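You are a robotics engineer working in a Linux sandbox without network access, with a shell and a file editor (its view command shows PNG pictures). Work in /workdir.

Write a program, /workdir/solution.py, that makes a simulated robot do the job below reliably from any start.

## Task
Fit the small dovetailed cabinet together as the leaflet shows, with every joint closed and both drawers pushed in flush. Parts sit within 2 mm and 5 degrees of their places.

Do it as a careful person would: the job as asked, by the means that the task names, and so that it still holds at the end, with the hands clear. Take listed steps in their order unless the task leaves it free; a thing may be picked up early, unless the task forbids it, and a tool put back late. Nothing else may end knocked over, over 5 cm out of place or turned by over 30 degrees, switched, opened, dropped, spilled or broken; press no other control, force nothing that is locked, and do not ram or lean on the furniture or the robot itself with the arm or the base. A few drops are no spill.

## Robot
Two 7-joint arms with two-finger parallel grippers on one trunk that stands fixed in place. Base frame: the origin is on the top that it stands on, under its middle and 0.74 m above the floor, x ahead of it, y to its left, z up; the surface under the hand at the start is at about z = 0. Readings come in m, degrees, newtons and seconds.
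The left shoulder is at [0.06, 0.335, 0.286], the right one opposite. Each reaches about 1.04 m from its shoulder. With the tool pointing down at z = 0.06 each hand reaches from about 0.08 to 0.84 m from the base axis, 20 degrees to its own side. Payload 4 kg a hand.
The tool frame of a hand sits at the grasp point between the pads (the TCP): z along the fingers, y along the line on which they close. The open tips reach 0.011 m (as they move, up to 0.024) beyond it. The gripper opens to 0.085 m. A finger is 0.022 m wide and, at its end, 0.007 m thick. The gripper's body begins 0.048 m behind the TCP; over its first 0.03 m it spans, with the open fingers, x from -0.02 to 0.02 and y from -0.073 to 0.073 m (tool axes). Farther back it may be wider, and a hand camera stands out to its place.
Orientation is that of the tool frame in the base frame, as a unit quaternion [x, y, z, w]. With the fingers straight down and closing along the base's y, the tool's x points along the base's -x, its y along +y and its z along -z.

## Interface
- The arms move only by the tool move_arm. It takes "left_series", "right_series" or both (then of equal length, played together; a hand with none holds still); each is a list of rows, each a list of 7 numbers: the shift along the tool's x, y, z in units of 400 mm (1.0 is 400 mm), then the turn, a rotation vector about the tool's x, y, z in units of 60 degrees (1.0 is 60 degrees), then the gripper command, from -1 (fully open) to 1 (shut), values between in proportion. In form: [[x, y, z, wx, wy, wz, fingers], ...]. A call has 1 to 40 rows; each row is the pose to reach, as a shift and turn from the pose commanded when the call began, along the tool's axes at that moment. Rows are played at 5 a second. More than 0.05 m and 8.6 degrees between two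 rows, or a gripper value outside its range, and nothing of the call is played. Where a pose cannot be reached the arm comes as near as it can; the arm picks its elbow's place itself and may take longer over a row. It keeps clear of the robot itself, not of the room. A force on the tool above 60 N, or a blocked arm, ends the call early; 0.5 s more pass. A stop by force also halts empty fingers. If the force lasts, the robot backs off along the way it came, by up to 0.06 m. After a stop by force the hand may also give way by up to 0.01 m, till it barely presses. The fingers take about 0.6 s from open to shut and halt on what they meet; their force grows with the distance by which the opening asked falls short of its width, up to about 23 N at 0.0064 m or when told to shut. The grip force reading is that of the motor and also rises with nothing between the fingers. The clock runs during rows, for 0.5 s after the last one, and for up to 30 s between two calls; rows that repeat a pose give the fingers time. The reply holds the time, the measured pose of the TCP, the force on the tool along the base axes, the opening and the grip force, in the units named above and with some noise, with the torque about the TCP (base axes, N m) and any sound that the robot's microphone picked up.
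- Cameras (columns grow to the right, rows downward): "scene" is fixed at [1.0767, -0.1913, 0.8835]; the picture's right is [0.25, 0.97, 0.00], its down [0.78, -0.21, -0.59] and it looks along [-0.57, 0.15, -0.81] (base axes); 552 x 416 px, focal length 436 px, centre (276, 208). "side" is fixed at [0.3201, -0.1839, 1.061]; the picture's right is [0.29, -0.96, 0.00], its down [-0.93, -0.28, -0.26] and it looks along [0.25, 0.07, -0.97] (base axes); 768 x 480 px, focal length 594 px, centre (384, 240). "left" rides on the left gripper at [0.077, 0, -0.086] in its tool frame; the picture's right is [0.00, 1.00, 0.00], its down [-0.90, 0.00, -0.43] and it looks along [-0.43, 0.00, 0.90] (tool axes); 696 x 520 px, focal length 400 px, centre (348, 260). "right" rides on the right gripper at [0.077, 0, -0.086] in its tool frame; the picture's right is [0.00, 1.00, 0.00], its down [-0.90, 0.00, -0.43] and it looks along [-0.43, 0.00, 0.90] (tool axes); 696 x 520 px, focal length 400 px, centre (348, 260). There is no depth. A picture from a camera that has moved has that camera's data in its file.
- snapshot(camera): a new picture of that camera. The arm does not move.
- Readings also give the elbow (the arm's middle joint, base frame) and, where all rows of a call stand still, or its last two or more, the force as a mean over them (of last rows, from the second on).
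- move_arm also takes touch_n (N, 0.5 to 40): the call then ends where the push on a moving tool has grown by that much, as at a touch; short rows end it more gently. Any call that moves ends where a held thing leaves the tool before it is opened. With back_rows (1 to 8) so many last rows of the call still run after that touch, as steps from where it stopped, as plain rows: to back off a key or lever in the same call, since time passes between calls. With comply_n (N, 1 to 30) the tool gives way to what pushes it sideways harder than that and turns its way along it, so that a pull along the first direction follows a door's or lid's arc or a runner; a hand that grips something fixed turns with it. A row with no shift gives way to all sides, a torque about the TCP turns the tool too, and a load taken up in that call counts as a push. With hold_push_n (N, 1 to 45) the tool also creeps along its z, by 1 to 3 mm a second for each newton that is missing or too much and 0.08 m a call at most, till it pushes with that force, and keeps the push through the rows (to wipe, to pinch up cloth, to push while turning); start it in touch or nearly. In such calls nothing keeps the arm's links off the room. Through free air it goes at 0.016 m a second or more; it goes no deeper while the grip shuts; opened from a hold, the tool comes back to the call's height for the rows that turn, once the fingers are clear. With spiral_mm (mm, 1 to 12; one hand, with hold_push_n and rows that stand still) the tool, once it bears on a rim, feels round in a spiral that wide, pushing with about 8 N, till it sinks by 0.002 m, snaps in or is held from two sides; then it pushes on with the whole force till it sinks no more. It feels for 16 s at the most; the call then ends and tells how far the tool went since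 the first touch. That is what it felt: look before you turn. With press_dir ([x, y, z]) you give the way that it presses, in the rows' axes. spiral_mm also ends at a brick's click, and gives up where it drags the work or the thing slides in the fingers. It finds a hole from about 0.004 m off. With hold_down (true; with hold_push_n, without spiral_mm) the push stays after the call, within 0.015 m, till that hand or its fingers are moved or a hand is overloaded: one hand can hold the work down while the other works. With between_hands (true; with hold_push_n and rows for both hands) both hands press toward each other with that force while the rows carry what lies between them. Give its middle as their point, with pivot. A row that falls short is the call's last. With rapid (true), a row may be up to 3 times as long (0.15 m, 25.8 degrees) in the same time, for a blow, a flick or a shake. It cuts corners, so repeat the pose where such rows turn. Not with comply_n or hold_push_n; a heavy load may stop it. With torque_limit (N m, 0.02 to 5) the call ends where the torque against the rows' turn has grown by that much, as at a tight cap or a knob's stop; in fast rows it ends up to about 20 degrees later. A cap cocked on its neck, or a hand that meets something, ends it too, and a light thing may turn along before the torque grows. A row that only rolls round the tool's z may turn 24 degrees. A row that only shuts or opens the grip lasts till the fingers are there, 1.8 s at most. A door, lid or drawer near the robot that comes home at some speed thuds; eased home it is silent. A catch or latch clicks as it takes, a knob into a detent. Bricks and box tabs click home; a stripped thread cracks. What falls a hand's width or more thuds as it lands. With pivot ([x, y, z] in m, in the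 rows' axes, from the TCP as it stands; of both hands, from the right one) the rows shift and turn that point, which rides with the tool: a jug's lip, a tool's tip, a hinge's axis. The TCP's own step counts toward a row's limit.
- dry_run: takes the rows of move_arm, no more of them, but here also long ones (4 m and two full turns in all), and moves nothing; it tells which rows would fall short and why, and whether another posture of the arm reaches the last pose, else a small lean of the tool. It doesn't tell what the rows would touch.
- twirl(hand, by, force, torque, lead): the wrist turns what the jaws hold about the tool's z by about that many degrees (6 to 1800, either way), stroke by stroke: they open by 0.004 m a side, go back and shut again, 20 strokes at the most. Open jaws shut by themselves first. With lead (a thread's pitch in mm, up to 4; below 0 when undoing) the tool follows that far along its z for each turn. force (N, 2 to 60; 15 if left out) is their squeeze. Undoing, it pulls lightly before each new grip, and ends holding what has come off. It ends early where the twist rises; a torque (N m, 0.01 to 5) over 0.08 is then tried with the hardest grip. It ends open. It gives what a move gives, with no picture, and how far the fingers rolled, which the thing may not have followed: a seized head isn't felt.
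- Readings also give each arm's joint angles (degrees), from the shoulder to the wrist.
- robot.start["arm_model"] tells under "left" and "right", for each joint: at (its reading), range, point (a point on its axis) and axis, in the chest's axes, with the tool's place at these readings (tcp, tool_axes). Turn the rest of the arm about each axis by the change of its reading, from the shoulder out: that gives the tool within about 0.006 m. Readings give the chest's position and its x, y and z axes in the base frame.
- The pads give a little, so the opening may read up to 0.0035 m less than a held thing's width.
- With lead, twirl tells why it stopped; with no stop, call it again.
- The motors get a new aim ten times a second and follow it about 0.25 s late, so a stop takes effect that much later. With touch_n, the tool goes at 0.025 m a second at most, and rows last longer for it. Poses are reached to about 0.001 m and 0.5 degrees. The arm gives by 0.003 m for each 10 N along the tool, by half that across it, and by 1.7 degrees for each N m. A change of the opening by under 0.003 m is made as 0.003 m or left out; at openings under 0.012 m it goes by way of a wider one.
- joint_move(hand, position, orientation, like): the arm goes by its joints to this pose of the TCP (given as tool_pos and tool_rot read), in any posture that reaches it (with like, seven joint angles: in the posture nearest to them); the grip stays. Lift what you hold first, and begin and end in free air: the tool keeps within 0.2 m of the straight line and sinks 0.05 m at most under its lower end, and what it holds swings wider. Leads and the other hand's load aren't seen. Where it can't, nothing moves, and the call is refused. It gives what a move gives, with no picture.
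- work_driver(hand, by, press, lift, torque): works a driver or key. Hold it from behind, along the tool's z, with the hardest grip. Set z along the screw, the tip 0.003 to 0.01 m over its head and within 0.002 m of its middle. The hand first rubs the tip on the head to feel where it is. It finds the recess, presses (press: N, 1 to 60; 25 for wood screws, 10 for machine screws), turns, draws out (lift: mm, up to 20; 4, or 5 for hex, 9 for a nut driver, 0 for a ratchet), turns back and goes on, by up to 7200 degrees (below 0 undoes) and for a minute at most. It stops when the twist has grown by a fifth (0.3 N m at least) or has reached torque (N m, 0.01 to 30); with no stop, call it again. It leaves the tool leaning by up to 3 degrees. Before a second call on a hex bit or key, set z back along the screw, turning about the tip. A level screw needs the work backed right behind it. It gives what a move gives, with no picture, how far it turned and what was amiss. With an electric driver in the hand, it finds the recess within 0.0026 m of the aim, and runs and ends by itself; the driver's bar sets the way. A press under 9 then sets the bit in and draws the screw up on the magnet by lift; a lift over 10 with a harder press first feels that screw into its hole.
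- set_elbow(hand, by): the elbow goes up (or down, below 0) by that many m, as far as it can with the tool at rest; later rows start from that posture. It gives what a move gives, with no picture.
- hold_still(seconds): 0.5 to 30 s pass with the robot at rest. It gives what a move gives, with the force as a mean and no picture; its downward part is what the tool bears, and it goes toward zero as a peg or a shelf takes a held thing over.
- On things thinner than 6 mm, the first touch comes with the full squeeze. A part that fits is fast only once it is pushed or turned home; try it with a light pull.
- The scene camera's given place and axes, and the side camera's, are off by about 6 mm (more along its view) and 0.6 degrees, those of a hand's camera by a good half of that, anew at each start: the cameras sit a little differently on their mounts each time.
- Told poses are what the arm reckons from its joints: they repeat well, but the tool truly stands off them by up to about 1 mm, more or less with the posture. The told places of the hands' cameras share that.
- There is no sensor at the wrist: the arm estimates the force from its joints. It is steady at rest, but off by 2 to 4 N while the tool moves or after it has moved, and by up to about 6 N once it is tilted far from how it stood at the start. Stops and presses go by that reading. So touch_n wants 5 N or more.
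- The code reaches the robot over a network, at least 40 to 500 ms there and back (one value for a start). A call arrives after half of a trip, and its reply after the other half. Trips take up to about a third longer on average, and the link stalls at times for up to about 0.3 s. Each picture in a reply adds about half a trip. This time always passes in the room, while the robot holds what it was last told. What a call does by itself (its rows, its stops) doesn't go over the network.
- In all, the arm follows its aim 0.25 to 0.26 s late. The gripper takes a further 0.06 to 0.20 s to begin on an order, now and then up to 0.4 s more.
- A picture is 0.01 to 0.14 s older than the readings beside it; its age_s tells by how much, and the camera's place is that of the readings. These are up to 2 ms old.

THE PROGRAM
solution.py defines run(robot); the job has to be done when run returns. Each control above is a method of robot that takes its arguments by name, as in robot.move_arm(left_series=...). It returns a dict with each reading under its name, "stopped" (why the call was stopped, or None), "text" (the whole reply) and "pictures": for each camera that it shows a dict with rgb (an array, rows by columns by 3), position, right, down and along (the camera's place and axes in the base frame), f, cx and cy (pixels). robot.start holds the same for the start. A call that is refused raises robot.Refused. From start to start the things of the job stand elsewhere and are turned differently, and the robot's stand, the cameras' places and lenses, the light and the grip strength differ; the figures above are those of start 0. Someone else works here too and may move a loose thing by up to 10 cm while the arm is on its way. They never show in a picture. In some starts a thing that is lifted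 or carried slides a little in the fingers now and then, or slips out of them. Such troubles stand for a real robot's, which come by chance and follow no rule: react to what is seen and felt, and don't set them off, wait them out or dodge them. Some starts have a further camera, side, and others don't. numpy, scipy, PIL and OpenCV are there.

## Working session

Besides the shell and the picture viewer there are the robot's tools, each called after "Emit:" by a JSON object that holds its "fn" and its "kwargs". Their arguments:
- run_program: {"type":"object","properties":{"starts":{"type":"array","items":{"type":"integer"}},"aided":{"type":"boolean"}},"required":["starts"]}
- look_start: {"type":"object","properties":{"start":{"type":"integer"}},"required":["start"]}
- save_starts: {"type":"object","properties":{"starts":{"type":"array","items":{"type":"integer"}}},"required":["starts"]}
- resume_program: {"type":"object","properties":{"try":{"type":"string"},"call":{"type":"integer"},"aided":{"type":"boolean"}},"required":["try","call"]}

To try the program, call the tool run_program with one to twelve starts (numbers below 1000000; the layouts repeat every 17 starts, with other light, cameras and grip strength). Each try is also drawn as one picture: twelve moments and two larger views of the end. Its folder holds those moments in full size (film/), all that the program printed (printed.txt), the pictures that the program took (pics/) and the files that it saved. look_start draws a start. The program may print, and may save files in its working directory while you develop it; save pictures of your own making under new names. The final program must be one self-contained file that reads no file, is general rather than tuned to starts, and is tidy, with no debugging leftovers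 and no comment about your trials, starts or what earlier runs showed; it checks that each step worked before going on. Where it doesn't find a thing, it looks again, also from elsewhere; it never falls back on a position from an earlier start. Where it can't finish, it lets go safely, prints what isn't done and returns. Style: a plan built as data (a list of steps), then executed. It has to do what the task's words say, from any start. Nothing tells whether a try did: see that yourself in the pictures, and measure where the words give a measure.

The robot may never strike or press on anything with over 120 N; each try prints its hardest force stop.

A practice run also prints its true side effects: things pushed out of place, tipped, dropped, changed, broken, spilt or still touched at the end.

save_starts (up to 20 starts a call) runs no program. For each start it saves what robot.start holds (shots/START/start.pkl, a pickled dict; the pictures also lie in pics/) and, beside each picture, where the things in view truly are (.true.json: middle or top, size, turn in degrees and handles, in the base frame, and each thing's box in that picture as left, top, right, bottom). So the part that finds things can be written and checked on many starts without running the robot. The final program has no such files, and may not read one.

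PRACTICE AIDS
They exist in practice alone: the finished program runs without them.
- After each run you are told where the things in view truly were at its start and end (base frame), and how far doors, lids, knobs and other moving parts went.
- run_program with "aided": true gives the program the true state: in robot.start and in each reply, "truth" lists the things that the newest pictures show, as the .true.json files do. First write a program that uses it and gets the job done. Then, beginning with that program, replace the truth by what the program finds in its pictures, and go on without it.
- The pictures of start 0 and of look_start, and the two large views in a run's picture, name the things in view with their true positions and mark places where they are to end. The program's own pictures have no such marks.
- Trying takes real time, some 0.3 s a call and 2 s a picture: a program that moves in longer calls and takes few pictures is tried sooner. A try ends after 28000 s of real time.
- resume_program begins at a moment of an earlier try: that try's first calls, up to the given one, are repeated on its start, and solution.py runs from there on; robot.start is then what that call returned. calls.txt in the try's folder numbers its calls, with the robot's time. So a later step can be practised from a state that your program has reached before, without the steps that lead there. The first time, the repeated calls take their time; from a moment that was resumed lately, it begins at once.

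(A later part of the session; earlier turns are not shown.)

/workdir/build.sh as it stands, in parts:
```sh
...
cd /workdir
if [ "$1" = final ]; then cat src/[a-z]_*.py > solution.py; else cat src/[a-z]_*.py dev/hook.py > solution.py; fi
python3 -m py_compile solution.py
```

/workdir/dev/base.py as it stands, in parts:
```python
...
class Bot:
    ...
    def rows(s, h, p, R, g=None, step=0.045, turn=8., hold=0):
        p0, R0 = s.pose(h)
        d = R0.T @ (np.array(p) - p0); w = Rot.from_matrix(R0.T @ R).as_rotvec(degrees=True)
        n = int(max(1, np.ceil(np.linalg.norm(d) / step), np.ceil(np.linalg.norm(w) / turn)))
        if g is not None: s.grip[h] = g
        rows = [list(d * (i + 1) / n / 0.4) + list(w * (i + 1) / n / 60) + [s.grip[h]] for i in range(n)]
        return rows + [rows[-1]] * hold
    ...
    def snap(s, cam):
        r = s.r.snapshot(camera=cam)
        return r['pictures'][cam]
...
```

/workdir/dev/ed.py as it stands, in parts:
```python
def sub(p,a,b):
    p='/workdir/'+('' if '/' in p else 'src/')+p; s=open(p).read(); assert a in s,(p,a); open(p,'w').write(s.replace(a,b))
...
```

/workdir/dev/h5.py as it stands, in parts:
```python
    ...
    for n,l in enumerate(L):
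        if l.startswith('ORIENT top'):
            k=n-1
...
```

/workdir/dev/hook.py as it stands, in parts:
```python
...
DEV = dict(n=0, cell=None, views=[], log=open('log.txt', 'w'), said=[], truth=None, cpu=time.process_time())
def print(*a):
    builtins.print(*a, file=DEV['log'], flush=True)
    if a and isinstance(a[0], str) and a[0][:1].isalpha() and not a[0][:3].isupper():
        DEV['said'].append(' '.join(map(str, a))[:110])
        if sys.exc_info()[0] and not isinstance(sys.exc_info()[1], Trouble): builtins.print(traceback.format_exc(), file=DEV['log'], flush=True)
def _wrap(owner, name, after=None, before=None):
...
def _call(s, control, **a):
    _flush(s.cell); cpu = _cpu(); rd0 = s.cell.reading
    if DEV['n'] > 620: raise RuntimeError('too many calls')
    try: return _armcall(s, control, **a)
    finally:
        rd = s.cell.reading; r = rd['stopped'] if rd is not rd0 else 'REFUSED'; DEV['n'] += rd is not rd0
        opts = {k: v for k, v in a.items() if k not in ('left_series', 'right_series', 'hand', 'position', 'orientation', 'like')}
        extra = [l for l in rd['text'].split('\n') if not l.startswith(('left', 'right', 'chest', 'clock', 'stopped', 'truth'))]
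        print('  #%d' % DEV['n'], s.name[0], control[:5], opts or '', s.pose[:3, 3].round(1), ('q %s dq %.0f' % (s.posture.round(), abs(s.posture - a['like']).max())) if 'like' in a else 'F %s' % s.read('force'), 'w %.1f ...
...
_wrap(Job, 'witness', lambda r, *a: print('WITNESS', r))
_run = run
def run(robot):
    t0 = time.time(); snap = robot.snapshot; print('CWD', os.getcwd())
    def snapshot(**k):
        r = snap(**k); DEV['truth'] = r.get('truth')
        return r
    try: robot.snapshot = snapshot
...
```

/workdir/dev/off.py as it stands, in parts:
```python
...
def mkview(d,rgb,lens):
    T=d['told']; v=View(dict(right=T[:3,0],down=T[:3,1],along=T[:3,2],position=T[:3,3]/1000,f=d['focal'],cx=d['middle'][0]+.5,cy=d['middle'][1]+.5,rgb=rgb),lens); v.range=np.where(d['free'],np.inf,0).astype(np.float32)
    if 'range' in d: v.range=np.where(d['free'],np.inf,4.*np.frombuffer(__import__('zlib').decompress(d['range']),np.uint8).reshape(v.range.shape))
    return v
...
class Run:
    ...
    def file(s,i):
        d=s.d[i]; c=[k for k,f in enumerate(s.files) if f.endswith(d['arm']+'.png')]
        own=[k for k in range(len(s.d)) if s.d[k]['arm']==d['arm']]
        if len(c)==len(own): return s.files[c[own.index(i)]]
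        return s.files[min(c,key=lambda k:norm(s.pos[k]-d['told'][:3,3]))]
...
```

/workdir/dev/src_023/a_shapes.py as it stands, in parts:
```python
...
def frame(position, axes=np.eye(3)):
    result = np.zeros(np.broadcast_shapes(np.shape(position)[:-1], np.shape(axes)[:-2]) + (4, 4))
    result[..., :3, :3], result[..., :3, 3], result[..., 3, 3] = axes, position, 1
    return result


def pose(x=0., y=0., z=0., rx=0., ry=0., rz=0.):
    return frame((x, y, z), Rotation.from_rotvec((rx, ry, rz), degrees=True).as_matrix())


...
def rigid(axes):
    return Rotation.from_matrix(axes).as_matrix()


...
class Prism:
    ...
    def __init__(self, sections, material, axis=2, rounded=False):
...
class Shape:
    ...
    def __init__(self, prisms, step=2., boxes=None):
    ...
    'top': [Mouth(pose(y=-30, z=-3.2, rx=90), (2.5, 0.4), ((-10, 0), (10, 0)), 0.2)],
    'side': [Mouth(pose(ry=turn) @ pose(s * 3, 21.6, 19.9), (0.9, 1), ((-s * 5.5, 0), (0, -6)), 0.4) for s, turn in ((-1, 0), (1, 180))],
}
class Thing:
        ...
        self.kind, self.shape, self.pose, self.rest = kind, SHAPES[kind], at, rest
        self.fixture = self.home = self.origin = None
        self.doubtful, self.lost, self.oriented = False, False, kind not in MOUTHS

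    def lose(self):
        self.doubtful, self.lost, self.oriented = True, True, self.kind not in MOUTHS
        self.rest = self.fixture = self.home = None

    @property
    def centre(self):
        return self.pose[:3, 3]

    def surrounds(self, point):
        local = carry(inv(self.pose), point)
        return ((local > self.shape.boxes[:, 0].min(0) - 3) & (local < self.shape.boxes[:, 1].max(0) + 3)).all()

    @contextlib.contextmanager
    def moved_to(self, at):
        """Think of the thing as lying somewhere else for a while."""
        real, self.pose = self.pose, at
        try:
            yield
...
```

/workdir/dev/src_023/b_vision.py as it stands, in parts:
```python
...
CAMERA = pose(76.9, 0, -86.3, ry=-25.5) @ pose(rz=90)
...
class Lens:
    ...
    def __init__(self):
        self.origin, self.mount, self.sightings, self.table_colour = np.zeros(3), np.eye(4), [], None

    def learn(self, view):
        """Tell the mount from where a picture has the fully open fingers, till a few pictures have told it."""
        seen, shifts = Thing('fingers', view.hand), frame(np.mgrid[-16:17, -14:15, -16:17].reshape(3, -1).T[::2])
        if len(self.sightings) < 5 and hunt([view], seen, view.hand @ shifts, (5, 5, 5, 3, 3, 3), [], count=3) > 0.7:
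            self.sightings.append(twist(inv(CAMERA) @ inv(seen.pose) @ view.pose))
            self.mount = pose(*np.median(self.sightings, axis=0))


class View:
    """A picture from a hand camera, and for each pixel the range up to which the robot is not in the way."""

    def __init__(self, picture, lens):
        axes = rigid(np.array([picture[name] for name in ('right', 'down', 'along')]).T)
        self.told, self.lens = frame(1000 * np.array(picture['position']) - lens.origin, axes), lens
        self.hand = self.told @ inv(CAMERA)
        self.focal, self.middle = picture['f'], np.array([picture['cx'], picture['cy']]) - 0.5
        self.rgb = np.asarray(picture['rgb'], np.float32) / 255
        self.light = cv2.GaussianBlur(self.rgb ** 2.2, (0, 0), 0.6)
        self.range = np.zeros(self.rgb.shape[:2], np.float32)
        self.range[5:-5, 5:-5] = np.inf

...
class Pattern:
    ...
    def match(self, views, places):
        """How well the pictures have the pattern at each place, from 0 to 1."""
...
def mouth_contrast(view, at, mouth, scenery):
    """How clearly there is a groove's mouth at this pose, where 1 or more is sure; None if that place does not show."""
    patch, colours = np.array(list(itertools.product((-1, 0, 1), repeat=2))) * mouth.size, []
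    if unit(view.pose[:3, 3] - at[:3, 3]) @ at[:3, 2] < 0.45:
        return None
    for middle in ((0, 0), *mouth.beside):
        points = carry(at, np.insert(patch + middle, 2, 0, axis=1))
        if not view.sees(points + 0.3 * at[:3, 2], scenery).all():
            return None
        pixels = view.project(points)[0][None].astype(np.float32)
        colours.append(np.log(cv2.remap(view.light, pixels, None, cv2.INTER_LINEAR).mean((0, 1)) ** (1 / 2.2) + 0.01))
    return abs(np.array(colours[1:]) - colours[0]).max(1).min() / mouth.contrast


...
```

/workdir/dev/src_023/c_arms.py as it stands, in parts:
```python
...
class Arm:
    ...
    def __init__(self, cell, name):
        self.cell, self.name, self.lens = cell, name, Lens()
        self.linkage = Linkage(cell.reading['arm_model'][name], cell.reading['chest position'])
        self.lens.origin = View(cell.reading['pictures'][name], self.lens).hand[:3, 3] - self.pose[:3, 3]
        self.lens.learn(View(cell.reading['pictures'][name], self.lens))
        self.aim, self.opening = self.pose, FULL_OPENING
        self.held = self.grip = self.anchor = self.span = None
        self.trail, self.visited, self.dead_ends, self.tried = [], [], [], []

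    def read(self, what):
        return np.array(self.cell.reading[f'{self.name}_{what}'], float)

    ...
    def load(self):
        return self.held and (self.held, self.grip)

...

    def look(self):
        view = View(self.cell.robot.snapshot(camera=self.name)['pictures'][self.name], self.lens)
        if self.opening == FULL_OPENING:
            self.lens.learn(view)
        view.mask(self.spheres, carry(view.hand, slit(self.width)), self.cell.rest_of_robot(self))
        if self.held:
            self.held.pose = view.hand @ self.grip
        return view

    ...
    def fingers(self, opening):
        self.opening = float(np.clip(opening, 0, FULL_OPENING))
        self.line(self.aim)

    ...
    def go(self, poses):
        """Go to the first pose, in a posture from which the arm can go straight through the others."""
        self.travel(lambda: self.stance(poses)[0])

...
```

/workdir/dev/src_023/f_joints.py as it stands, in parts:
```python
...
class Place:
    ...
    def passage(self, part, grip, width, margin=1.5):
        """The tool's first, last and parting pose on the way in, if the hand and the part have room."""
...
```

```bash
cd /workdir; cat > dev/h7.py <<'E'
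exec(open('/workdir/dev/off.py').read())
out=pickle.load(open('/workdir/dev/mouths.pkl','rb'))
def m(c,kind,f=0.08,w=2.5):
    L=np.log(c+f); d=L[1:]-L[0]
    return np.hypot(d[:,1],w*(d[:,1]-d[:,0])).min()
for kind in ('top','side'):
  r=sorted((m(o[3],kind),o[2]) for o in out if o[1]==kind)
  print(kind,' '.join('%.2f(%.1f)'%x for x in r if x[0]>(0.025 if kind=='top' else .14) and x[0]<0.6))
E
python dev/h7.py
```

```text
top 0.03(0.2) 0.03(0.1) 0.03(0.3) 0.03(0.3) 0.03(0.2) 0.03(0.1) 0.03(0.2) 0.03(0.3) 0.03(0.2) 0.03(0.1) 0.03(0.3) 0.03(0.1) 0.03(0.1) 0.04(0.3) 0.04(0.4) 0.04(0.2) 0.04(0.2) 0.04(0.1) 0.04(0.1) 0.04(0.4) 0.05(1.0) 0.05(0.3) 0.05(0.4) 0.05(0.9) 0.06(0.4) 0.21(1.2) 0.24(1.0) 0.24(0.8) 0.25(1.1) 0.25(1.7) 0.28(0.7) 0.29(1.6) 0.29(0.9) 0.29(1.4) 0.33(2.3) 0.33(1.5) 0.34(2.3) 0.34(2.6) 0.34(0.9) 0.35(0.9) 0.35(2.0) 0.37(3.0) 0.37(2.4) 0.38(1.8) 0.38(2.1) 0.41(2.4) 0.41(3.1) 0.42(3.0) 0.50(3.3)
side 0.14(0.4) 0.14(0.4) 0.14(0.4) 0.14(0.4) 0.14(0.4) 0.14(0.4) 0.14(0.4) 0.14(0.4) 0.15(0.3) 0.15(0.4) 0.15(0.4) 0.15(0.4) 0.15(0.4) 0.15(0.3) 0.15(0.5) 0.15(0.4) 0.15(0.4) 0.15(0.4) 0.15(0.4) 0.16(0.4) 0.16(0.4) 0.16(0.5) 0.16(0.4) 0.16(0.4) 0.16(0.5) 0.17(0.5) 0.17(0.5) 0.17(0.5) 0.18(0.4) 0.19(0.4) 0.19(0.5) 0.22(0.7) 0.26(1.1) 0.30(0.9) 0.33(1.0) 0.39(1.1) 0.45(1.3) 0.47(1.5) 0.57(2.2) 0.58(1.8) 0.58(1.7) 0.59(1.7) 0.59(1.9)
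```

```bash
cd /workdir; cat dev/ed.py; for s in 127 130 133 134; do echo "== $s"; grep -v "^  #" runs/023_start$s/log.txt | grep -B3 -A8 "not where it was seen" | cut -c1-130; done
```

```text
def sub(p,a,b):
    p='/workdir/'+('' if '/' in p else 'src/')+p; s=open(p).read(); assert a in s,(p,a); open(p,'w').write(s.replace(a,b))
def cut(p,a,b,new):
    p='/workdir/'+('' if '/' in p else 'src/')+p; s=open(p).read(); i=s.index(a); j=s.index(b,i+1) if b else len(s); open(p,'w').write(s[:i]+new+s[j:])
== 127
===== fit ('handle',)
PICK handle left cost 53 w 72 open 85 lean 0 grip [-0. -0. 22.] at [445. -97.  16.] 
     measure handle [ 444.42 -101.7    14.24    0.      0.    -70.35] grade 0.25
Trouble: the handle is not where it was seen.
===== recover 
     measure drawer [551.79  86.76  20.05   0.03  -0.07  11.06] grade 0.83
     measure handle [451.44 -98.43  14.75  -0.    -0.   -70.42] grade 0.90
     measure drawer [717.47  20.57  20.48  -0.06  -0.05  77.34] grade 0.86
     measure jig [579.85  -6.59   0.43   0.06  -0.09  -0.01] grade 0.78
INSPECT [('jig', array([12. , 15.3])), ('bottom', array([10. , 13.2])), ('side', array([ 9. , 10.4])), ('side', array([22.9, 24.9]
SEATED side [ 0.29 -0.18  0.31  0.11  0.56 -0.16] [11.2 12.3]
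SEATED side [-0.28 -0.28  0.27  0.02 -0.09 -0.23] [24.6 26.5]
== 130
===== fit ('drawer',)
PICK drawer left cost 35 w 55 open 75 lean 0 grip [19.  0. 17.] at [120.  11.  20.] DETOUR
     measure drawer [119.76   9.88  20.74   0.03  -0.04 -25.11] grade 0.43
Trouble: the drawer is not where it was seen.
===== recover 
     measure drawer [116.5   11.8   19.81  -0.07  -0.16 -24.99] grade 0.72
     measure jig [294.39  70.38  -0.4    0.03   0.03 -90.06] grade 0.74
INSPECT [('jig', array([ 8.3, 11.2])), ('bottom', array([ 9.5, 12.3])), ('side', array([11.7, 13.7])), ('side', array([12.8, 14.5]
SEATED side [ 0.27  0.54 -0.18  0.19 -0.14 -0.17] [11.6 13.5]
SEATED side [ 0.02  0.69 -0.15  0.01  0.19 -0.23] [11.3 12.8]
SEATED divider [-0.17  1.17 -0.33 -0.07  0.12 -0.13] [2.6 3.2]
SEATED back panel [-0.84 -0.31  0.    0.    0.    0.17] [0.  0.5]
== 133
===== fit ('drawer',)
PICK drawer left cost 62 w 55 open 75 lean 0 grip [-9.  0. 25.] at [ 338. -221.   20.] 
     measure drawer [ 335.98 -223.82   11.44    6.04   -3.13   97.43] grade 0.38
Trouble: the drawer is not where it was seen.
===== recover 
     measure drawer [ 184.27 -267.8    20.05    0.04   -0.12  -96.46] grade 0.86
     measure drawer [ 335.61 -223.5    19.42    3.4     3.76  101.31] grade 0.11
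     measure drawer [ 335.98 -223.19   20.01    2.5     4.46  100.97] grade 0.10
REFOUND drawer [ 385.86 -247.83   19.84   -0.23    0.1   102.98] False
     measure jig [243.65 -31.28   0.15  -0.1    0.01 -90.06] grade 0.81
INSPECT [('jig', array([ 8.8, 10.9])), ('bottom', array([10. , 14.1])), ('side', array([13.7, 15.3])), ('side', array([14.3, 15.4]
SEATED side [ 0.27 -0.01  0.11 -0.16 -0.18 -0.05] [13.9 15.4]
== 134
===== fit ('drawer',)
PICK drawer right cost 76 w 55 open 75 lean 0 grip [-9. -0. 25.] at [109.  47.  20.] 
     measure drawer [110.97  44.12  19.51   0.03  -0.03 103.4 ] grade 0.15
Trouble: the drawer is not where it was seen.
===== recover 
     measure drawer [109.68  43.58  19.51  -0.01   0.01 102.61] grade 0.18
     measure drawer [107.44  42.94  20.82  -0.02   0.   102.5 ] grade 0.12
REFOUND drawer [132.5   -3.47  22.14  -0.19  -0.42 102.66] False
===== fit ('drawer',)
PICK drawer right cost 91 w 55 open 75 lean 10 grip [14.  0. 22.] at [133.  -3.  22.] 
     measure drawer [133.17  -3.43  19.94   0.11   0.03 102.53] grade 0.80
     measure drawer [133.01  -3.34  20.02  -0.    -0.01 102.51] grade 0.86
```

```bash
cd /workdir; python - <<'E'
exec(open('dev/ed.py').read())
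sub('b_vision.py',"self.origin, self.mount, self.sightings, self.table_colour = np.zeros(3), np.eye(4), [], None","self.mount, self.sightings, self.table_colour = np.eye(4), [], None")
sub('b_vision.py','''    def __init__(self, picture, lens):
        axes = rigid(np.array([picture[name] for name in ('right', 'down', 'along')]).T)
        self.told, self.lens = frame(1000 * np.array(picture['position']) - lens.origin, axes), lens
        self.hand = self.told @ inv(CAMERA)
''','''    def __init__(self, picture, tool_point, lens):
        axes = rigid(np.array([picture[name] for name in ('right', 'down', 'along')]).T)
        self.hand = frame(tool_point, axes @ CAMERA[:3, :3].T)
        self.told, self.lens = self.hand @ CAMERA, lens
''')
sub('b_vision.py','''        colours.append(np.log(cv2.remap(view.light, pixels, None, cv2.INTER_LINEAR).mean((0, 1)) ** (1 / 2.2) + 0.01))
    return abs(np.array(colours[1:]) - colours[0]).max(1).min() / mouth.contrast
''','''        colours.append(np.log(cv2.remap(view.light, pixels, None, cv2.INTER_LINEAR).mean((0, 1)) ** (1 / 2.2) + 0.08))
    red, green, _ = (np.array(colours[1:]) - colours[0]).T
    return np.hypot(green, 2.5 * (green - red)).min() / mouth.contrast
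''')
sub('a_shapes.py',"((-s * 5.5, 0), (0, -6)), 0.4)","((-s * 5.5, 0), (0, -6)), 0.45)")
sub('c_arms.py','''        self.lens.origin = View(cell.reading['pictures'][name], self.lens).hand[:3, 3] - self.pose[:3, 3]
        self.lens.learn(View(cell.reading['pictures'][name], self.lens))
''','''        self.lens.learn(self.view)
''')
sub('c_arms.py','''    @property
    def parked(self):''','''    @property
    def view(self):
        return View(self.cell.reading['pictures'][self.name], self.pose[:3, 3], self.lens)

    @property
    def parked(self):''')
sub('c_arms.py','''        view = View(self.cell.robot.snapshot(camera=self.name)['pictures'][self.name], self.lens)
''','''        self.cell.reading = {**self.cell.reading, **self.cell.robot.snapshot(camera=self.name)}
        view = self.view
''')
sub('dev/off.py',"rgb=rgb),lens)","rgb=rgb),(T@inv(CAMERA))[:3,3],lens)")
sub('dev/hook.py',"r = snap(**k); DEV['truth'] = r.get('truth')","r = snap(**k); DEV['truth'] = r.get('truth')\n        if DEV['n'] < 12: print('SNAP', list(r), r.get('right_tool_pos'), r.get('left_tool_pos'))")
E
grep -n "View(" dev/*.py | cut -c1-140 | head -20; cat build.sh; ./build.sh; cat src/e_grasps.py
```

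```text
dev/k3.py:9:        L=Lens(); t=time.time(); L.learn(View(s['pictures'][arm],L)); out.append('%s g %.2f %.1fs'%(twist(L.mount),g,time.time()
dev/off.py:5:    T=d['told']; v=View(dict(right=T[:3,0],down=T[:3,1],along=T[:3,2],position=T[:3,3]/1000,f=d['focal'],cx=d['middle'][0]+.5,c
dev/off.py:31:            j=json.load(open(s.path+'/pics/000_%s.json'%arm)); j['rgb']=cv2.imread(s.path+'/pics/000_%s.png'%arm)[:,:,::-1]; L
#!/bin/bash
cd /workdir
if [ "$1" = final ]; then cat src/[a-z]_*.py > solution.py; else cat src/[a-z]_*.py dev/hook.py > solution.py; fi
python3 -m py_compile solution.py
# --------------------------------------------------------------------------------- grasps

Pinch = namedtuple('Pinch', 'axis box cost')
Pinch.__doc__ = """Two opposite faces of a box in a part, along one of the part's axes, that the pads can close on."""

Grasp = namedtuple('Grasp', 'cost grip width')
Grasp.__doc__ = """A hold on a part; the grip is the part's pose in the tool frame."""

Pickup = namedtuple('Pickup', 'cost arm part grasp opening posture')
Stroke = namedtuple('Stroke', 'cost arm part way')

PINCHES = {
    'side': [Pinch(1, (both(5), both(30), both(29.65)), 0), Pinch(0, (both(5), (-30, 19.45), both(19.9)), 35),
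             Pinch(2, (both(5), both(4), both(29.65)), 20)],
    'back panel': [Pinch(axis, (both(63.5), both(1.9), both(19.85)), 0) for axis in (1, 2)],
    'divider': [Pinch(axis, (both(3.85), both(24.3), both(22.8)), 0) for axis in (0, 1, 2)],
    'top': [Pinch(axis, (both(59.6), both(30), both(5)), 0) for axis in (1, 2)],
    'handle': [Pinch(0, (both(36), both(6), (4.5, 14.5)), 0), Pinch(1, (both(36), both(6), (4.5, 14.5)), 45),
               Pinch(2, (both(14), both(6), (4.5, 14.5)), 20)],
    'drawer': [Pinch(0, (both(27.5), (-18, 29), both(19.5)), 0), Pinch(2, (both(27.2), (-18, 29), both(19.5)), 20),
               Pinch(1, (both(27), (-18, -12.15), both(19.5)), 30), Pinch(1, (both(23), (26.3, 30), both(19.5)), 30),
               Pinch(1, (both(27), (-18, 30), both(19.5)), 20)],
}
PAD = np.array([(x, 0, -back) for x in np.arange(-10.5, 11) for back in np.arange(0.5, 30)])
RAKE_OPENING = 25.


def grasps(part):
    """The ways to take a part from above as it lies, the best first."""
    result = []
    for pinch in PINCHES[part.kind]:
        axis, box = part.pose[:3, pinch.axis], np.array(list(itertools.product(*pinch.box)))
        if abs(axis[2]) > 0.35:
            continue
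        along = unit(np.cross(axis, Z))
        local = inv(frame(carry(part.pose, box).mean(0), np.array([along, axis, np.cross(along, axis)]).T)) @ part.pose
        length, width, height = np.ptp(carry(local, box), axis=0)
        for lean, turn, depth in itertools.product(range(-60, 61, 10), (0, 180), (22, 14, 8, 5, 2.6)):
            tip = pose(ry=lean) @ pose(rx=180) @ pose(rz=turn)
            tip[2, 3] = height / 2 - depth - carry(tip, PAD)[:, 2].min()
            pad = carry(tip, PAD)
            pad = pad[abs(pad[:, 2]) < height / 2, 0]
            for shift in (0, 7, -7, 14, -14, 22, -22, 34, -34, 48, -48):
                if abs(shift) < length / 2 and (area := (abs(pad - pad.mean() + shift) < length / 2).sum()) > 12:
                    tool = frame((shift - pad.mean(), 0, 0)) @ tip @ frame(-fingertip(width) * Z)
                    cost = pinch.cost + 300 / np.sqrt(area) + 0.4 * abs(shift) + 0.15 * abs(lean)
                    result.append(Grasp(cost, inv(tool) @ local, width))
    return sorted(result, key=lambda grasp: grasp.cost)


def ends_of_reach(tool):
    """The tool's poses on its way to a grasp from behind, and away from it upward."""
    return [tool @ pose(z=-HOVER), tool, pose(z=HOVER) @ tool]


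def opening_for(cell, part, grasp):
    """The widest useful opening with which a hand gets to a grasp, or None."""
    tool = part.pose @ inv(grasp.grip)
    if clearance(placed(tool, hand_spheres(grasp.width)), cell.obstacles(part), cell.stand) > 0.8:
        way = np.array([tool @ frame(-back * Z) for back in (0, 6, 15, 30, HOVER)])
        for opening in np.minimum(grasp.width + np.array([20, 12, 7]), FULL_OPENING):
            if clearance(placed(way, hand_spheres(opening)), cell.obstacles(), cell.stand).min() > 1:
                return opening


def pickups(cell, part, grasp):
    """The arms that can take the part by this grasp, and how."""
    way = ends_of_reach(part.pose @ inv(grasp.grip))
    if (opening := opening_for(cell, part, grasp)) and all(cell.in_sight(part.centre, tool) for tool in way[:2]):
        for arm in cell.arms:
            posture, cost = arm.stance(way)
            if posture is not None:
                cost += grasp.cost + (grasp.width + 20 - opening) / 2 + 25 * arm.parked
                cost += 40 * sum(np.less(gap(grasp.grip, grip), (20, 25)).all() for grip in arm.tried)
                yield Pickup(cost, arm, part, grasp, opening, posture)


def room_to_let_go(cell, part, tool, width, margin=0.5):
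    way = np.array([tool @ frame(-back * Z) for back in (0, 10, 25, HOVER)])
    return all(clearance(placed(way, hand_spheres(opening)), cell.obstacles(part), cell.stand).min() > margin
               for opening in (width, min(width + 12, FULL_OPENING)))


def free_spots(cell, part):
    """Places on the table with room for the part and a hand, those in the middle first."""
    spots = np.array([(x, y, 0.) for x in range(180, 750, 60) for y in range(-360, 361, 60)])
    radius = norm(part.shape.high) + 45
    for thing in cell.obstacles(part):
        local = carry(inv(thing.pose), spots + thing.centre * Z)
        spots = spots[norm(local - local.clip(thing.shape.low, thing.shape.high), axis=1) > radius]
    ahead = carry(inv(cell.jig.pose), spots)
    in_the_way = (abs(ahead[:, 0]) < 160) & (ahead[:, 1] < 0) & (ahead[:, 1] > -260)
    return spots[(norm(spots - (420, 0, 0), axis=1) + 150 * in_the_way).argsort()]


def landings(cell, arm, part, grasp, start, rests):
    """Some poses on the table in which an arm can put down what it holds by this grasp, each after its cost, best first."""
    result = []
    for rest, spot, heading in itertools.product(rests, free_spots(cell, part)[:16:2], range(0, 360, 30)):
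        place = pose(*spot, rz=heading) @ rest
        tool = place @ inv(grasp.grip)
        if len(result) < 36 and abs(tool[2, 1]) < 0.3 and tool[2, 2] < -0.45 and room_to_let_go(cell, part, tool, grasp.width):
            if (cost := arm.stance(ends_of_reach(tool)[::-1], start)[1]) < np.inf:
                result.append((cost, place))
    return sorted(result, key=lambda landing: landing[0])


def sweep(grasp, backs):
    """Where a hand's spheres come in the part's frame while it opens and goes back from a grasp, high over the table."""
    tools = pose(z=999) @ inv(grasp.grip) @ frame(np.outer(backs, -Z))
    return np.vstack([placed(tools[0], hand_spheres(grasp.width)), *placed(tools, hand_spheres(min(grasp.width + 14, FULL_OPENING)))])


def meeting(cell, giver, part, grasp, hold):
    """The best pose in the air at which one arm offers a part by a grasp, and how the other takes it by a hold; or None."""
    taker, best, least = giver.other, None, np.inf
    across = unit(grasp.grip[2, :3] - hold.grip[2, :3]) * -np.sign(giver.linkage.shoulder[1])
    aside = unit(np.cross(across, np.eye(3)[abs(across).argmin()]))
    level = frame((0, 0, 0), np.array([aside, across, np.cross(aside, across)]))
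    for spot, heading, roll in itertools.product(free_spots(cell, part)[:9:3], (0, 25, -25), range(0, 360, 30)):
        at = pose(*spot[:2], 190, rz=heading) @ pose(ry=roll) @ level
        ways = [ends_of_reach(at @ inv(each.grip)) for each in (grasp, hold)]
        hands = np.vstack([placed(tool, hand_spheres(FULL_OPENING)) for way in ways for tool in way])
        if max(way[1][2, 2] for way in ways) < 0.2 and clearance(hands, cell.obstacles(part), cell.stand) > 1.5 * MARGIN:
            (offer, cost), (posture, more) = giver.stance(ways[0][1::-1]), taker.stance(ways[1])
            if cost + more < least and clearance(giver.linkage.spheres(offer), [], taker.linkage.spheres(posture)) > 30:
                best, least = (at, Pickup(cost + more, taker, part, hold, min(hold.width + 14, FULL_OPENING), posture)), cost + more
    return best


def strokes(cell, part, shift):
    """The ways to draw a part over the table by a shift, with the fingertips behind it."""
    corners, others, hand = carry(part.pose, part.shape.corners), cell.obstacles(part), hand_spheres(RAKE_OPENING)
    slides = frame(np.linspace(0 * shift, shift, 12))
    if clearance(placed(slides[3:], as_spheres(corners + 5 * Z)), others).min() < 2:
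        return
    away = frame(part.centre * (1, 1, 0)) @ pose(rz=heading_of(-shift))
    for lean, turn in itertools.product(range(0, 61, 10), (0, 180)):
        tool = pose(ry=-lean) @ pose(rx=180) @ pose(rz=turn)
        tool[2, 3] = max(2.5, corners[:, 2].max() - 12) - carry(tool, PAD + fingertip(RAKE_OPENING) * Z)[:, 2].min()
        starts = away @ frame(np.outer(range(150, -30, -3), X)) @ tool
        start = starts[max(0, (clearance(placed(starts, hand), [part]) > 2).argmin() - 3)]
        way = np.vstack([[pose(z=HOVER) @ start], slides @ start])
        if clearance(placed(way, hand), others, cell.stand).min() > 2:
            way = way[[0, 1, 6, -1]]
            yield from (Stroke(arm.stance(way)[1] + 0.3 * lean + 25 * arm.parked, arm, part, way) for arm in cell.arms)


def rake(cell, part):
    """The best stroke that draws a part to where a hand can take it, or None."""
    best, least = None, np.inf
    for length, heading in itertools.product((60, 120, 180, 210, 250, 320), range(0, 360, 15)):
        shift = length * pose(rz=heading)[:3, 0]
        if 0.2 * length + 60 < least and 200 < norm(part.centre + shift) < 800:
            stroke = min(strokes(cell, part, shift), key=lambda stroke: stroke.cost, default=None)
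            if stroke and stroke.cost < least:
                with part.moved_to(frame(shift) @ part.pose):
                    onward = first(pickup for grasp in grasps(part)[:40] for pickup in pickups(cell, part, grasp))
                if onward and (cost := 0.2 * length + stroke.cost + onward.cost) < least:
                    best, least = stroke, cost
    return best
```

Emit:
{"fn": "run_program", "kwargs": {"starts": [134,133,138,139,140,141]}}

```text
start 134: the program ran to its end; ended at 523 s after 300 calls; force stops 0; side effects: none; picture: runs/025_start134/film.png
truly, at the start (base frame, m): cabinet top middle [0.341, -0.29, 0.005], turned -176.0 degrees; cabinet side middle [0.165, 0.255, 0.036], turned 90.0 degrees; small drawer middle [0.345, 0.053, 0.02], turned 99.0 degrees; cabinet side middle [0.165, 0.145, 0.036], turned -90.0 degrees; small drawer middle [0.111, 0.049, 0.02], turned 96.0 degrees; divider middle [0.165, 0.2, 0.029], turned -90.0 degrees; back panel middle [0.317, 0.2, 0.028], turned -90.0 degrees; cabinet handle middle [0.394, 0.161, 0.015], turned -85.0 degrees; leaflet middle [0.562, 0.002, 0.133], turned -87.0 degrees; cabinet bottom middle [0.245, -0.03, 0.014], turned -90.0 degrees
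truly, at the end (base frame, m): cabinet top middle [0.244, -0.03, 0.064], turned -90.0 degrees; cabinet side middle [0.244, 0.034, 0.039], turned 90.0 degrees; small drawer middle [0.232, -0.063, 0.039], turned -90.0 degrees; cabinet side middle [0.244, -0.096, 0.039], turned -89.0 degrees; small drawer middle [0.232, 0.001, 0.039], turned -90.0 degrees; divider middle [0.239, -0.03, 0.039], turned -90.0 degrees; back panel middle [0.266, -0.03, 0.039], turned -90.0 degrees; cabinet handle middle [0.244, -0.03, 0.077], turned -90.0 degrees
real 811 cpu 74 ['The cabinet is together.']

start 133: the program ran to its end; ended at 665 s after 345 calls; force stops 0; side effects: none; picture: runs/025_start133/film.png
truly, at the start (base frame, m): cabinet top middle [0.118, -0.128, 0.005], turned -119.0 degrees; cabinet side middle [0.165, 0.255, 0.036], turned 90.0 degrees; small drawer middle [0.338, -0.22, 0.02], turned 99.0 degrees; cabinet side middle [0.165, 0.145, 0.036], turned -90.0 degrees; small drawer middle [0.184, -0.267, 0.02], turned -96.0 degrees; divider middle [0.165, 0.2, 0.029], turned -90.0 degrees; back panel middle [0.317, 0.2, 0.028], turned -90.0 degrees; cabinet handle middle [0.087, -0.095, 0.015], turned -113.0 degrees; leaflet middle [0.546, -0.076, 0.133], turned -98.0 degrees; cabinet bottom middle [0.245, -0.03, 0.014], turned -90.0 degrees
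truly, at the end (base frame, m): cabinet top middle [0.245, -0.03, 0.064], turned -90.0 degrees; cabinet side middle [0.245, 0.035, 0.039], turned 90.0 degrees; small drawer middle [0.232, -0.063, 0.039], turned -90.0 degrees; cabinet side middle [0.246, -0.095, 0.039], turned -90.0 degrees; small drawer middle [0.233, 0.002, 0.039], turned -90.0 degrees; divider middle [0.239, -0.03, 0.039], turned -90.0 degrees; back panel middle [0.267, -0.03, 0.039], turned -90.0 degrees; cabinet handle middle [0.245, -0.03, 0.077], turned -90.0 degrees
real 1017 cpu 97 ['Trouble: the fingers have no room at the top.', 'Trouble: the drawer is not where it was seen.', 'The cabinet is together.']

start 138: the program ran to its end; ended at 661 s after 312 calls; force stops 0; side effects: none; picture: runs/025_start138/film.png
truly, at the start (base frame, m): cabinet top middle [0.387, -0.19, 0.005], turned 30.0 degrees; cabinet side middle [0.215, 0.255, 0.036], turned 90.0 degrees; small drawer middle [0.171, -0.126, 0.02], turned -110.0 degrees; cabinet side middle [0.215, 0.145, 0.036], turned -90.0 degrees; small drawer middle [0.457, -0.307, 0.02], turned -17.0 degrees; divider middle [0.215, 0.2, 0.029], turned -90.0 degrees; back panel middle [0.367, 0.2, 0.028], turned -90.0 degrees; cabinet handle middle [0.276, 0.333, 0.015], turned -65.0 degrees; leaflet middle [0.607, -0.152, 0.133], turned -90.0 degrees; cabinet bottom middle [0.295, -0.03, 0.014], turned -90.0 degrees
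truly, at the end (base frame, m): cabinet top middle [0.295, -0.03, 0.064], turned -89.0 degrees; cabinet side middle [0.295, 0.035, 0.039], turned 90.0 degrees; small drawer middle [0.284, 0.002, 0.039], turned -91.0 degrees; cabinet side middle [0.296, -0.095, 0.039], turned -89.0 degrees; small drawer middle [0.283, -0.062, 0.039], turned -90.0 degrees; divider middle [0.29, -0.03, 0.039], turned -90.0 degrees; back panel middle [0.317, -0.03, 0.039], turned -90.0 degrees; cabinet handle middle [0.295, -0.03, 0.077], turned -90.0 degrees
real 1000 cpu 86 ['The cabinet is together.']

start 139: the program ran to its end; ended at 825 s after 410 calls; force stops 0; side effects: none; picture: runs/025_start139/film.png
truly, at the start (base frame, m): cabinet top middle [0.075, -0.189, 0.005], turned 118.0 degrees; cabinet side middle [0.215, 0.255, 0.036], turned 90.0 degrees; small drawer middle [0.17, 0.007, 0.02], turned -40.0 degrees; cabinet side middle [0.215, 0.145, 0.036], turned -90.0 degrees; small drawer middle [0.389, 0.055, 0.02], turned -146.0 degrees; divider middle [0.215, 0.2, 0.029], turned -90.0 degrees; back panel middle [0.367, 0.2, 0.028], turned -90.0 degrees; cabinet handle middle [0.151, 0.171, 0.015], turned -68.0 degrees; leaflet middle [0.612, 0.007, 0.133], turned -85.0 degrees; cabinet bottom middle [0.295, -0.03, 0.014], turned -90.0 degrees
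truly, at the end (base frame, m): cabinet top middle [0.295, -0.03, 0.064], turned -90.0 degrees; cabinet side middle [0.295, 0.035, 0.039], turned 90.0 degrees; small drawer middle [0.283, 0.002, 0.039], turned -90.0 degrees; cabinet side middle [0.295, -0.095, 0.039], turned -90.0 degrees; small drawer middle [0.283, -0.062, 0.039], turned -90.0 degrees; divider middle [0.29, -0.03, 0.039], turned -90.0 degrees; back panel middle [0.317, -0.03, 0.039], turned -90.0 degrees; cabinet handle middle [0.295, -0.03, 0.077], turned -90.0 degrees
real 1257 cpu 111 ['Trouble: the side slipped out of the right hand.', 'Trouble: the back panel slipped out of the right hand.', 'The cabinet is together.']

start 140: the program ran to its end; ended at 619 s after 301 calls; force stops 0; side effects: none; picture: runs/025_start140/film.png
truly, at the start (base frame, m): cabinet top middle [0.158, -0.051, 0.005], turned -112.0 degrees; cabinet side middle [0.215, 0.305, 0.036], turned 90.0 degrees; small drawer middle [0.431, 0.109, 0.02], turned 135.0 degrees; cabinet side middle [0.215, 0.195, 0.036], turned -90.0 degrees; small drawer middle [0.378, -0.168, 0.02], turned 71.0 degrees; divider middle [0.215, 0.25, 0.029], turned -90.0 degrees; back panel middle [0.367, 0.25, 0.028], turned -90.0 degrees; cabinet handle middle [0.221, 0.381, 0.015], turned 81.0 degrees; leaflet middle [0.623, -0.098, 0.133], turned -90.0 degrees; cabinet bottom middle [0.295, 0.02, 0.014], turned -90.0 degrees
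truly, at the end (base frame, m): cabinet top middle [0.295, 0.021, 0.064], turned -90.0 degrees; cabinet side middle [0.295, 0.086, 0.039], turned 90.0 degrees; small drawer middle [0.283, -0.012, 0.039], turned -90.0 degrees; cabinet side middle [0.295, -0.045, 0.039], turned -90.0 degrees; small drawer middle [0.283, 0.053, 0.039], turned -90.0 degrees; divider middle [0.289, 0.021, 0.039], turned -90.0 degrees; back panel middle [0.317, 0.02, 0.039], turned -90.0 degrees; cabinet handle middle [0.294, 0.021, 0.077], turned 90.0 degrees
real 960 cpu 70 ['The cabinet is together.']

start 141: the program ran to its end; ended at 567 s after 303 calls; force stops 0; side effects: none; picture: runs/025_start141/film.png
truly, at the start (base frame, m): cabinet top middle [0.293, -0.15, 0.005], turned 42.0 degrees; cabinet side middle [0.165, 0.305, 0.036], turned 90.0 degrees; small drawer middle [0.166, -0.302, 0.02], turned 163.0 degrees; cabinet side middle [0.165, 0.195, 0.036], turned -90.0 degrees; small drawer middle [0.135, -0.113, 0.02], turned -159.0 degrees; divider middle [0.165, 0.25, 0.029], turned -90.0 degrees; back panel middle [0.317, 0.25, 0.028], turned -90.0 degrees; cabinet handle middle [0.137, -0.019, 0.015], turned -44.0 degrees; leaflet middle [0.582, 0.021, 0.133], turned -90.0 degrees; cabinet bottom middle [0.245, 0.02, 0.014], turned -90.0 degrees
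truly, at the end (base frame, m): cabinet top middle [0.246, 0.02, 0.064], turned -90.0 degrees; cabinet side middle [0.245, 0.085, 0.039], turned 90.0 degrees; small drawer middle [0.233, 0.052, 0.039], turned -90.0 degrees; cabinet side middle [0.246, -0.045, 0.039], turned -90.0 degrees; small drawer middle [0.233, -0.012, 0.039], turned -90.0 degrees; divider middle [0.24, 0.02, 0.039], turned -90.0 degrees; back panel middle [0.267, 0.02, 0.039], turned -90.0 degrees; cabinet handle middle [0.246, 0.02, 0.077], turned -90.0 degrees
real 898 cpu 75 ['The cabinet is together.']
```

```bash
cd /workdir; grep -h -m2 SNAP runs/025_start134/log.txt | cut -c1-600; cat > dev/st2.py <<'E'
import sys,glob,re,collections
for g in sys.argv[1:]:
    st=collections.defaultdict(list)
    for f in sorted(glob.glob('/workdir/runs/'+g+'/log.txt')):
        kind=None
        for l in open(f):
            if m:=re.match(r"PICK (.*) (left|right) cost",l):
                kind=m[1]
                if 'DETOUR' not in l: st[kind].append(0)
            elif (m:=re.match(r' +lag (.*)',l)) and float(m[1])>1.8 and st[kind]: st[kind][-1]+=1
    print(g); [print('  ',k,''.join('%x'%min(x,15) for x in v)) for k,v in st.items()]
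E
python dev/st2.py '021*' '023*' '025*'; grep -h "ORIENT top" runs/025*/log.txt | sed 's/np.float32(\([0-9]*\.[0-9]\{0,2\}\)[0-9e-]*)/\1/g; s/ORIENT top //' | tr '\n' ' '; grep -v "^  #" runs/025_start133/log.txt | grep -B4 -A10 "no room" | cut -c1-130
```

```text
SNAP ['stopped', 'text', 'taken', 'pictures'] None None
SNAP ['stopped', 'text', 'taken', 'pictures'] None None
021*
   side 0000000000000000
   back panel 00000000e3
   divider 000006f000
   top 0000000000
   handle 00000000
   drawer 0200000000000000000
023*
   side 00000000000000000000
   back panel 0100000030
   divider 0000000000
   top 10000000f0f00
   handle 00000000010
   drawer 00000010000000000001000700
025*
   side 0000000000000
   back panel 0000010
   divider 000000
   top 0100200
   handle 000000
   drawer 0000000000000
{1: 0.17, 2: 0.15} {0: 1.76, 3: 0.08} {0: 1.62, 3: 0.08} {0: 2.12, 3: 0.11} {1: 0.11, 2: 0.12} {0: 1.85, 3: 0.10}      measure top [ 117.36 -127.72    5.55    0.02   -0.07 -118.92] grade 0.94
ORIENT top {1: np.float32(0.17574055), 2: np.float32(0.15010253)}
PICK top left cost 81 w 60 open 80 lean 0 grip [-48.   0.  15.] at [ 117. -128.    6.] 
     measure top [ 117.59 -128.54    4.03    0.05   -0.03 -118.95] grade 0.86
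Trouble: the fingers have no room at the top.
===== recover 
     measure top [ 117.44 -128.96    4.82    0.03    0.03 -118.92] grade 0.86
     measure drawer [ 338.05 -220.93   20.03   -0.08   -0.02   98.67] grade 0.81
     measure drawer [ 184.45 -267.69   20.1     0.08   -0.1   -96.5 ] grade 0.82
     measure handle [  86.76  -96.23   14.64    0.01   -0.01 -112.94] grade 0.91
     measure jig [244.29 -31.52   0.14  -0.18  -0.1  -90.04] grade 0.74
INSPECT [('jig', array([10.7, 14.6])), ('bottom', array([ 9.5, 11. ])), ('side', array([28.3, 31.2])), ('side', array([20.7, 22.1]
SEATED side [ 0.21  0.11  0.3   0.03 -0.05 -0.31] [28.5 31.4]
SEATED side [ 0.1   0.08 -0.09 -0.15  0.14  0.16] [20.5 21.9]
SEATED divider [ 0.03 -0.19  0.2  -0.01  0.01 -0.12] [5.5 7.1]
```

```bash
cd /workdir; cat > dev/h3.py <<'E'
exec(open('/workdir/dev/off.py').read())
import re,json
allr=[]
for run in sorted(glob.glob('/workdir/runs/025_start*')):
    R=Run(run); last={}; rows=[]
    for l in open(R.path+'/log.txt'):
        if m:=re.match(r'  #(\d+) ([rl]) (move_|joint)',l): last[m[2]]=m[3]+('T' if 'touch' in l else '')+('S' if 'STOP' in l else ''); last['rl'[m[2]=='r']]='other'
        elif m:=re.match(r'  #(\d+) ([rl]) look (\d+)',l):
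            i=int(m[3])
            if i<len(R.d) and m[2] in last and last[m[2]]!='other':
                H=R.d[i]['told']@inv(CAMERA); raw=1000*np.array(json.load(open(R.file(i)[:-3]+'json'))['position'])
                rows.append((m[2],i,last[m[2]],raw-R.d[i]['told'][:3,3],H))
    for arm in 'rl':
        rs=[r for r in rows if r[0]==arm]
        if len(rs)<12: continue
        D=np.array([r[3] for r in rs]); A=np.array([np.c_[np.eye(3),r[4][:3,:3]] for r in rs])
        x=np.linalg.lstsq(A.reshape(-1,6),D.ravel(),rcond=None)[0]
        allr+=[(r[2],e) for r,e in zip(rs,D-A@x)]
for k in set(r[0] for r in allr):
    E=np.array([e for kk,e in allr if kk==k]); print(k,len(E),E.std(0),abs(E).max(0))
E
python dev/h3.py
```

```text
move_ 172 [0.16 0.17 0.18] [0.47 0.67 0.64]
joint 86 [0.23 0.22 0.3 ] [0.69 0.65 1.11]
move_T 223 [0.16 0.15 0.19] [0.44 0.41 0.59]
```

```bash
cd /workdir; python - <<'E'
exec(open('dev/ed.py').read())
sub('dev/hook.py',"\n        if DEV['n'] < 12: print('SNAP', list(r), r.get('right_tool_pos'), r.get('left_tool_pos'))","")
sub('dev/hook.py',"DEV['n'] > 620","DEV['n'] > 1100")
sub('c_arms.py','''        self.cell.reading = {**self.cell.reading, **self.cell.robot.snapshot(camera=self.name)}
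        view = self.view
''','''        view = self.view(self.cell.robot.snapshot(camera=self.name))
''')
sub('c_arms.py','''    @property
    def view(self):
        return View(self.cell.reading['pictures'][self.name], self.pose[:3, 3], self.lens)

''','')
sub('c_arms.py','''    def look(self):
''','''    def view(self, reply):
        return View(reply['pictures'][self.name], self.pose[:3, 3], self.lens)

    def look(self):
''')
sub('c_arms.py',"self.lens.learn(self.view)","self.lens.learn(self.view(cell.reading))")
sub('dev/hook.py',"_run = run\n",'''try: DEV['start'] = int(os.getcwd().split('start')[-1].split('_')[0])
except Exception: DEV['start'] = 0
DEV['drops'] = [['side2', 'top1'], ['back panel1', 'handle1'], ['divider1', 'drawer1'], ['side1', 'drawer2']][DEV['start'] // 1000 % 4] if 500000 <= DEV['start'] < 600000 else []
DEV['seen'] = Counter()
def _inject(j, arm, place):
    DEV['seen'][place.kind] += 1
    if place.kind + str(DEV['seen'][place.kind]) in DEV['drops']:
        rnd = np.random.default_rng(DEV['start'] + sum(DEV['seen'].values()))
        way = place.passage(arm.held, arm.grip, arm.width, margin=-0.5)
        off = np.r_[rnd.uniform(-35, 35, 2), rnd.uniform(25, 50)]
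        arm.go([frame(off) @ way[0], way[0]])
        print('INJECT', place.kind, off)
        arm.fingers(arm.width + 15); arm.fingers(0)
_wrap(Job, 'insert', None, _inject)
_run = run
''')
E
./build.sh; python -c "
for s in (500001,501002,502003,503004,504005,505006,506007,507008): print(s,s%17,s//1000%4)"
```

```text
500001 14 0
501002 12 1
502003 10 2
503004 8 3
504005 6 0
505006 4 1
506007 2 2
507008 0 3
```

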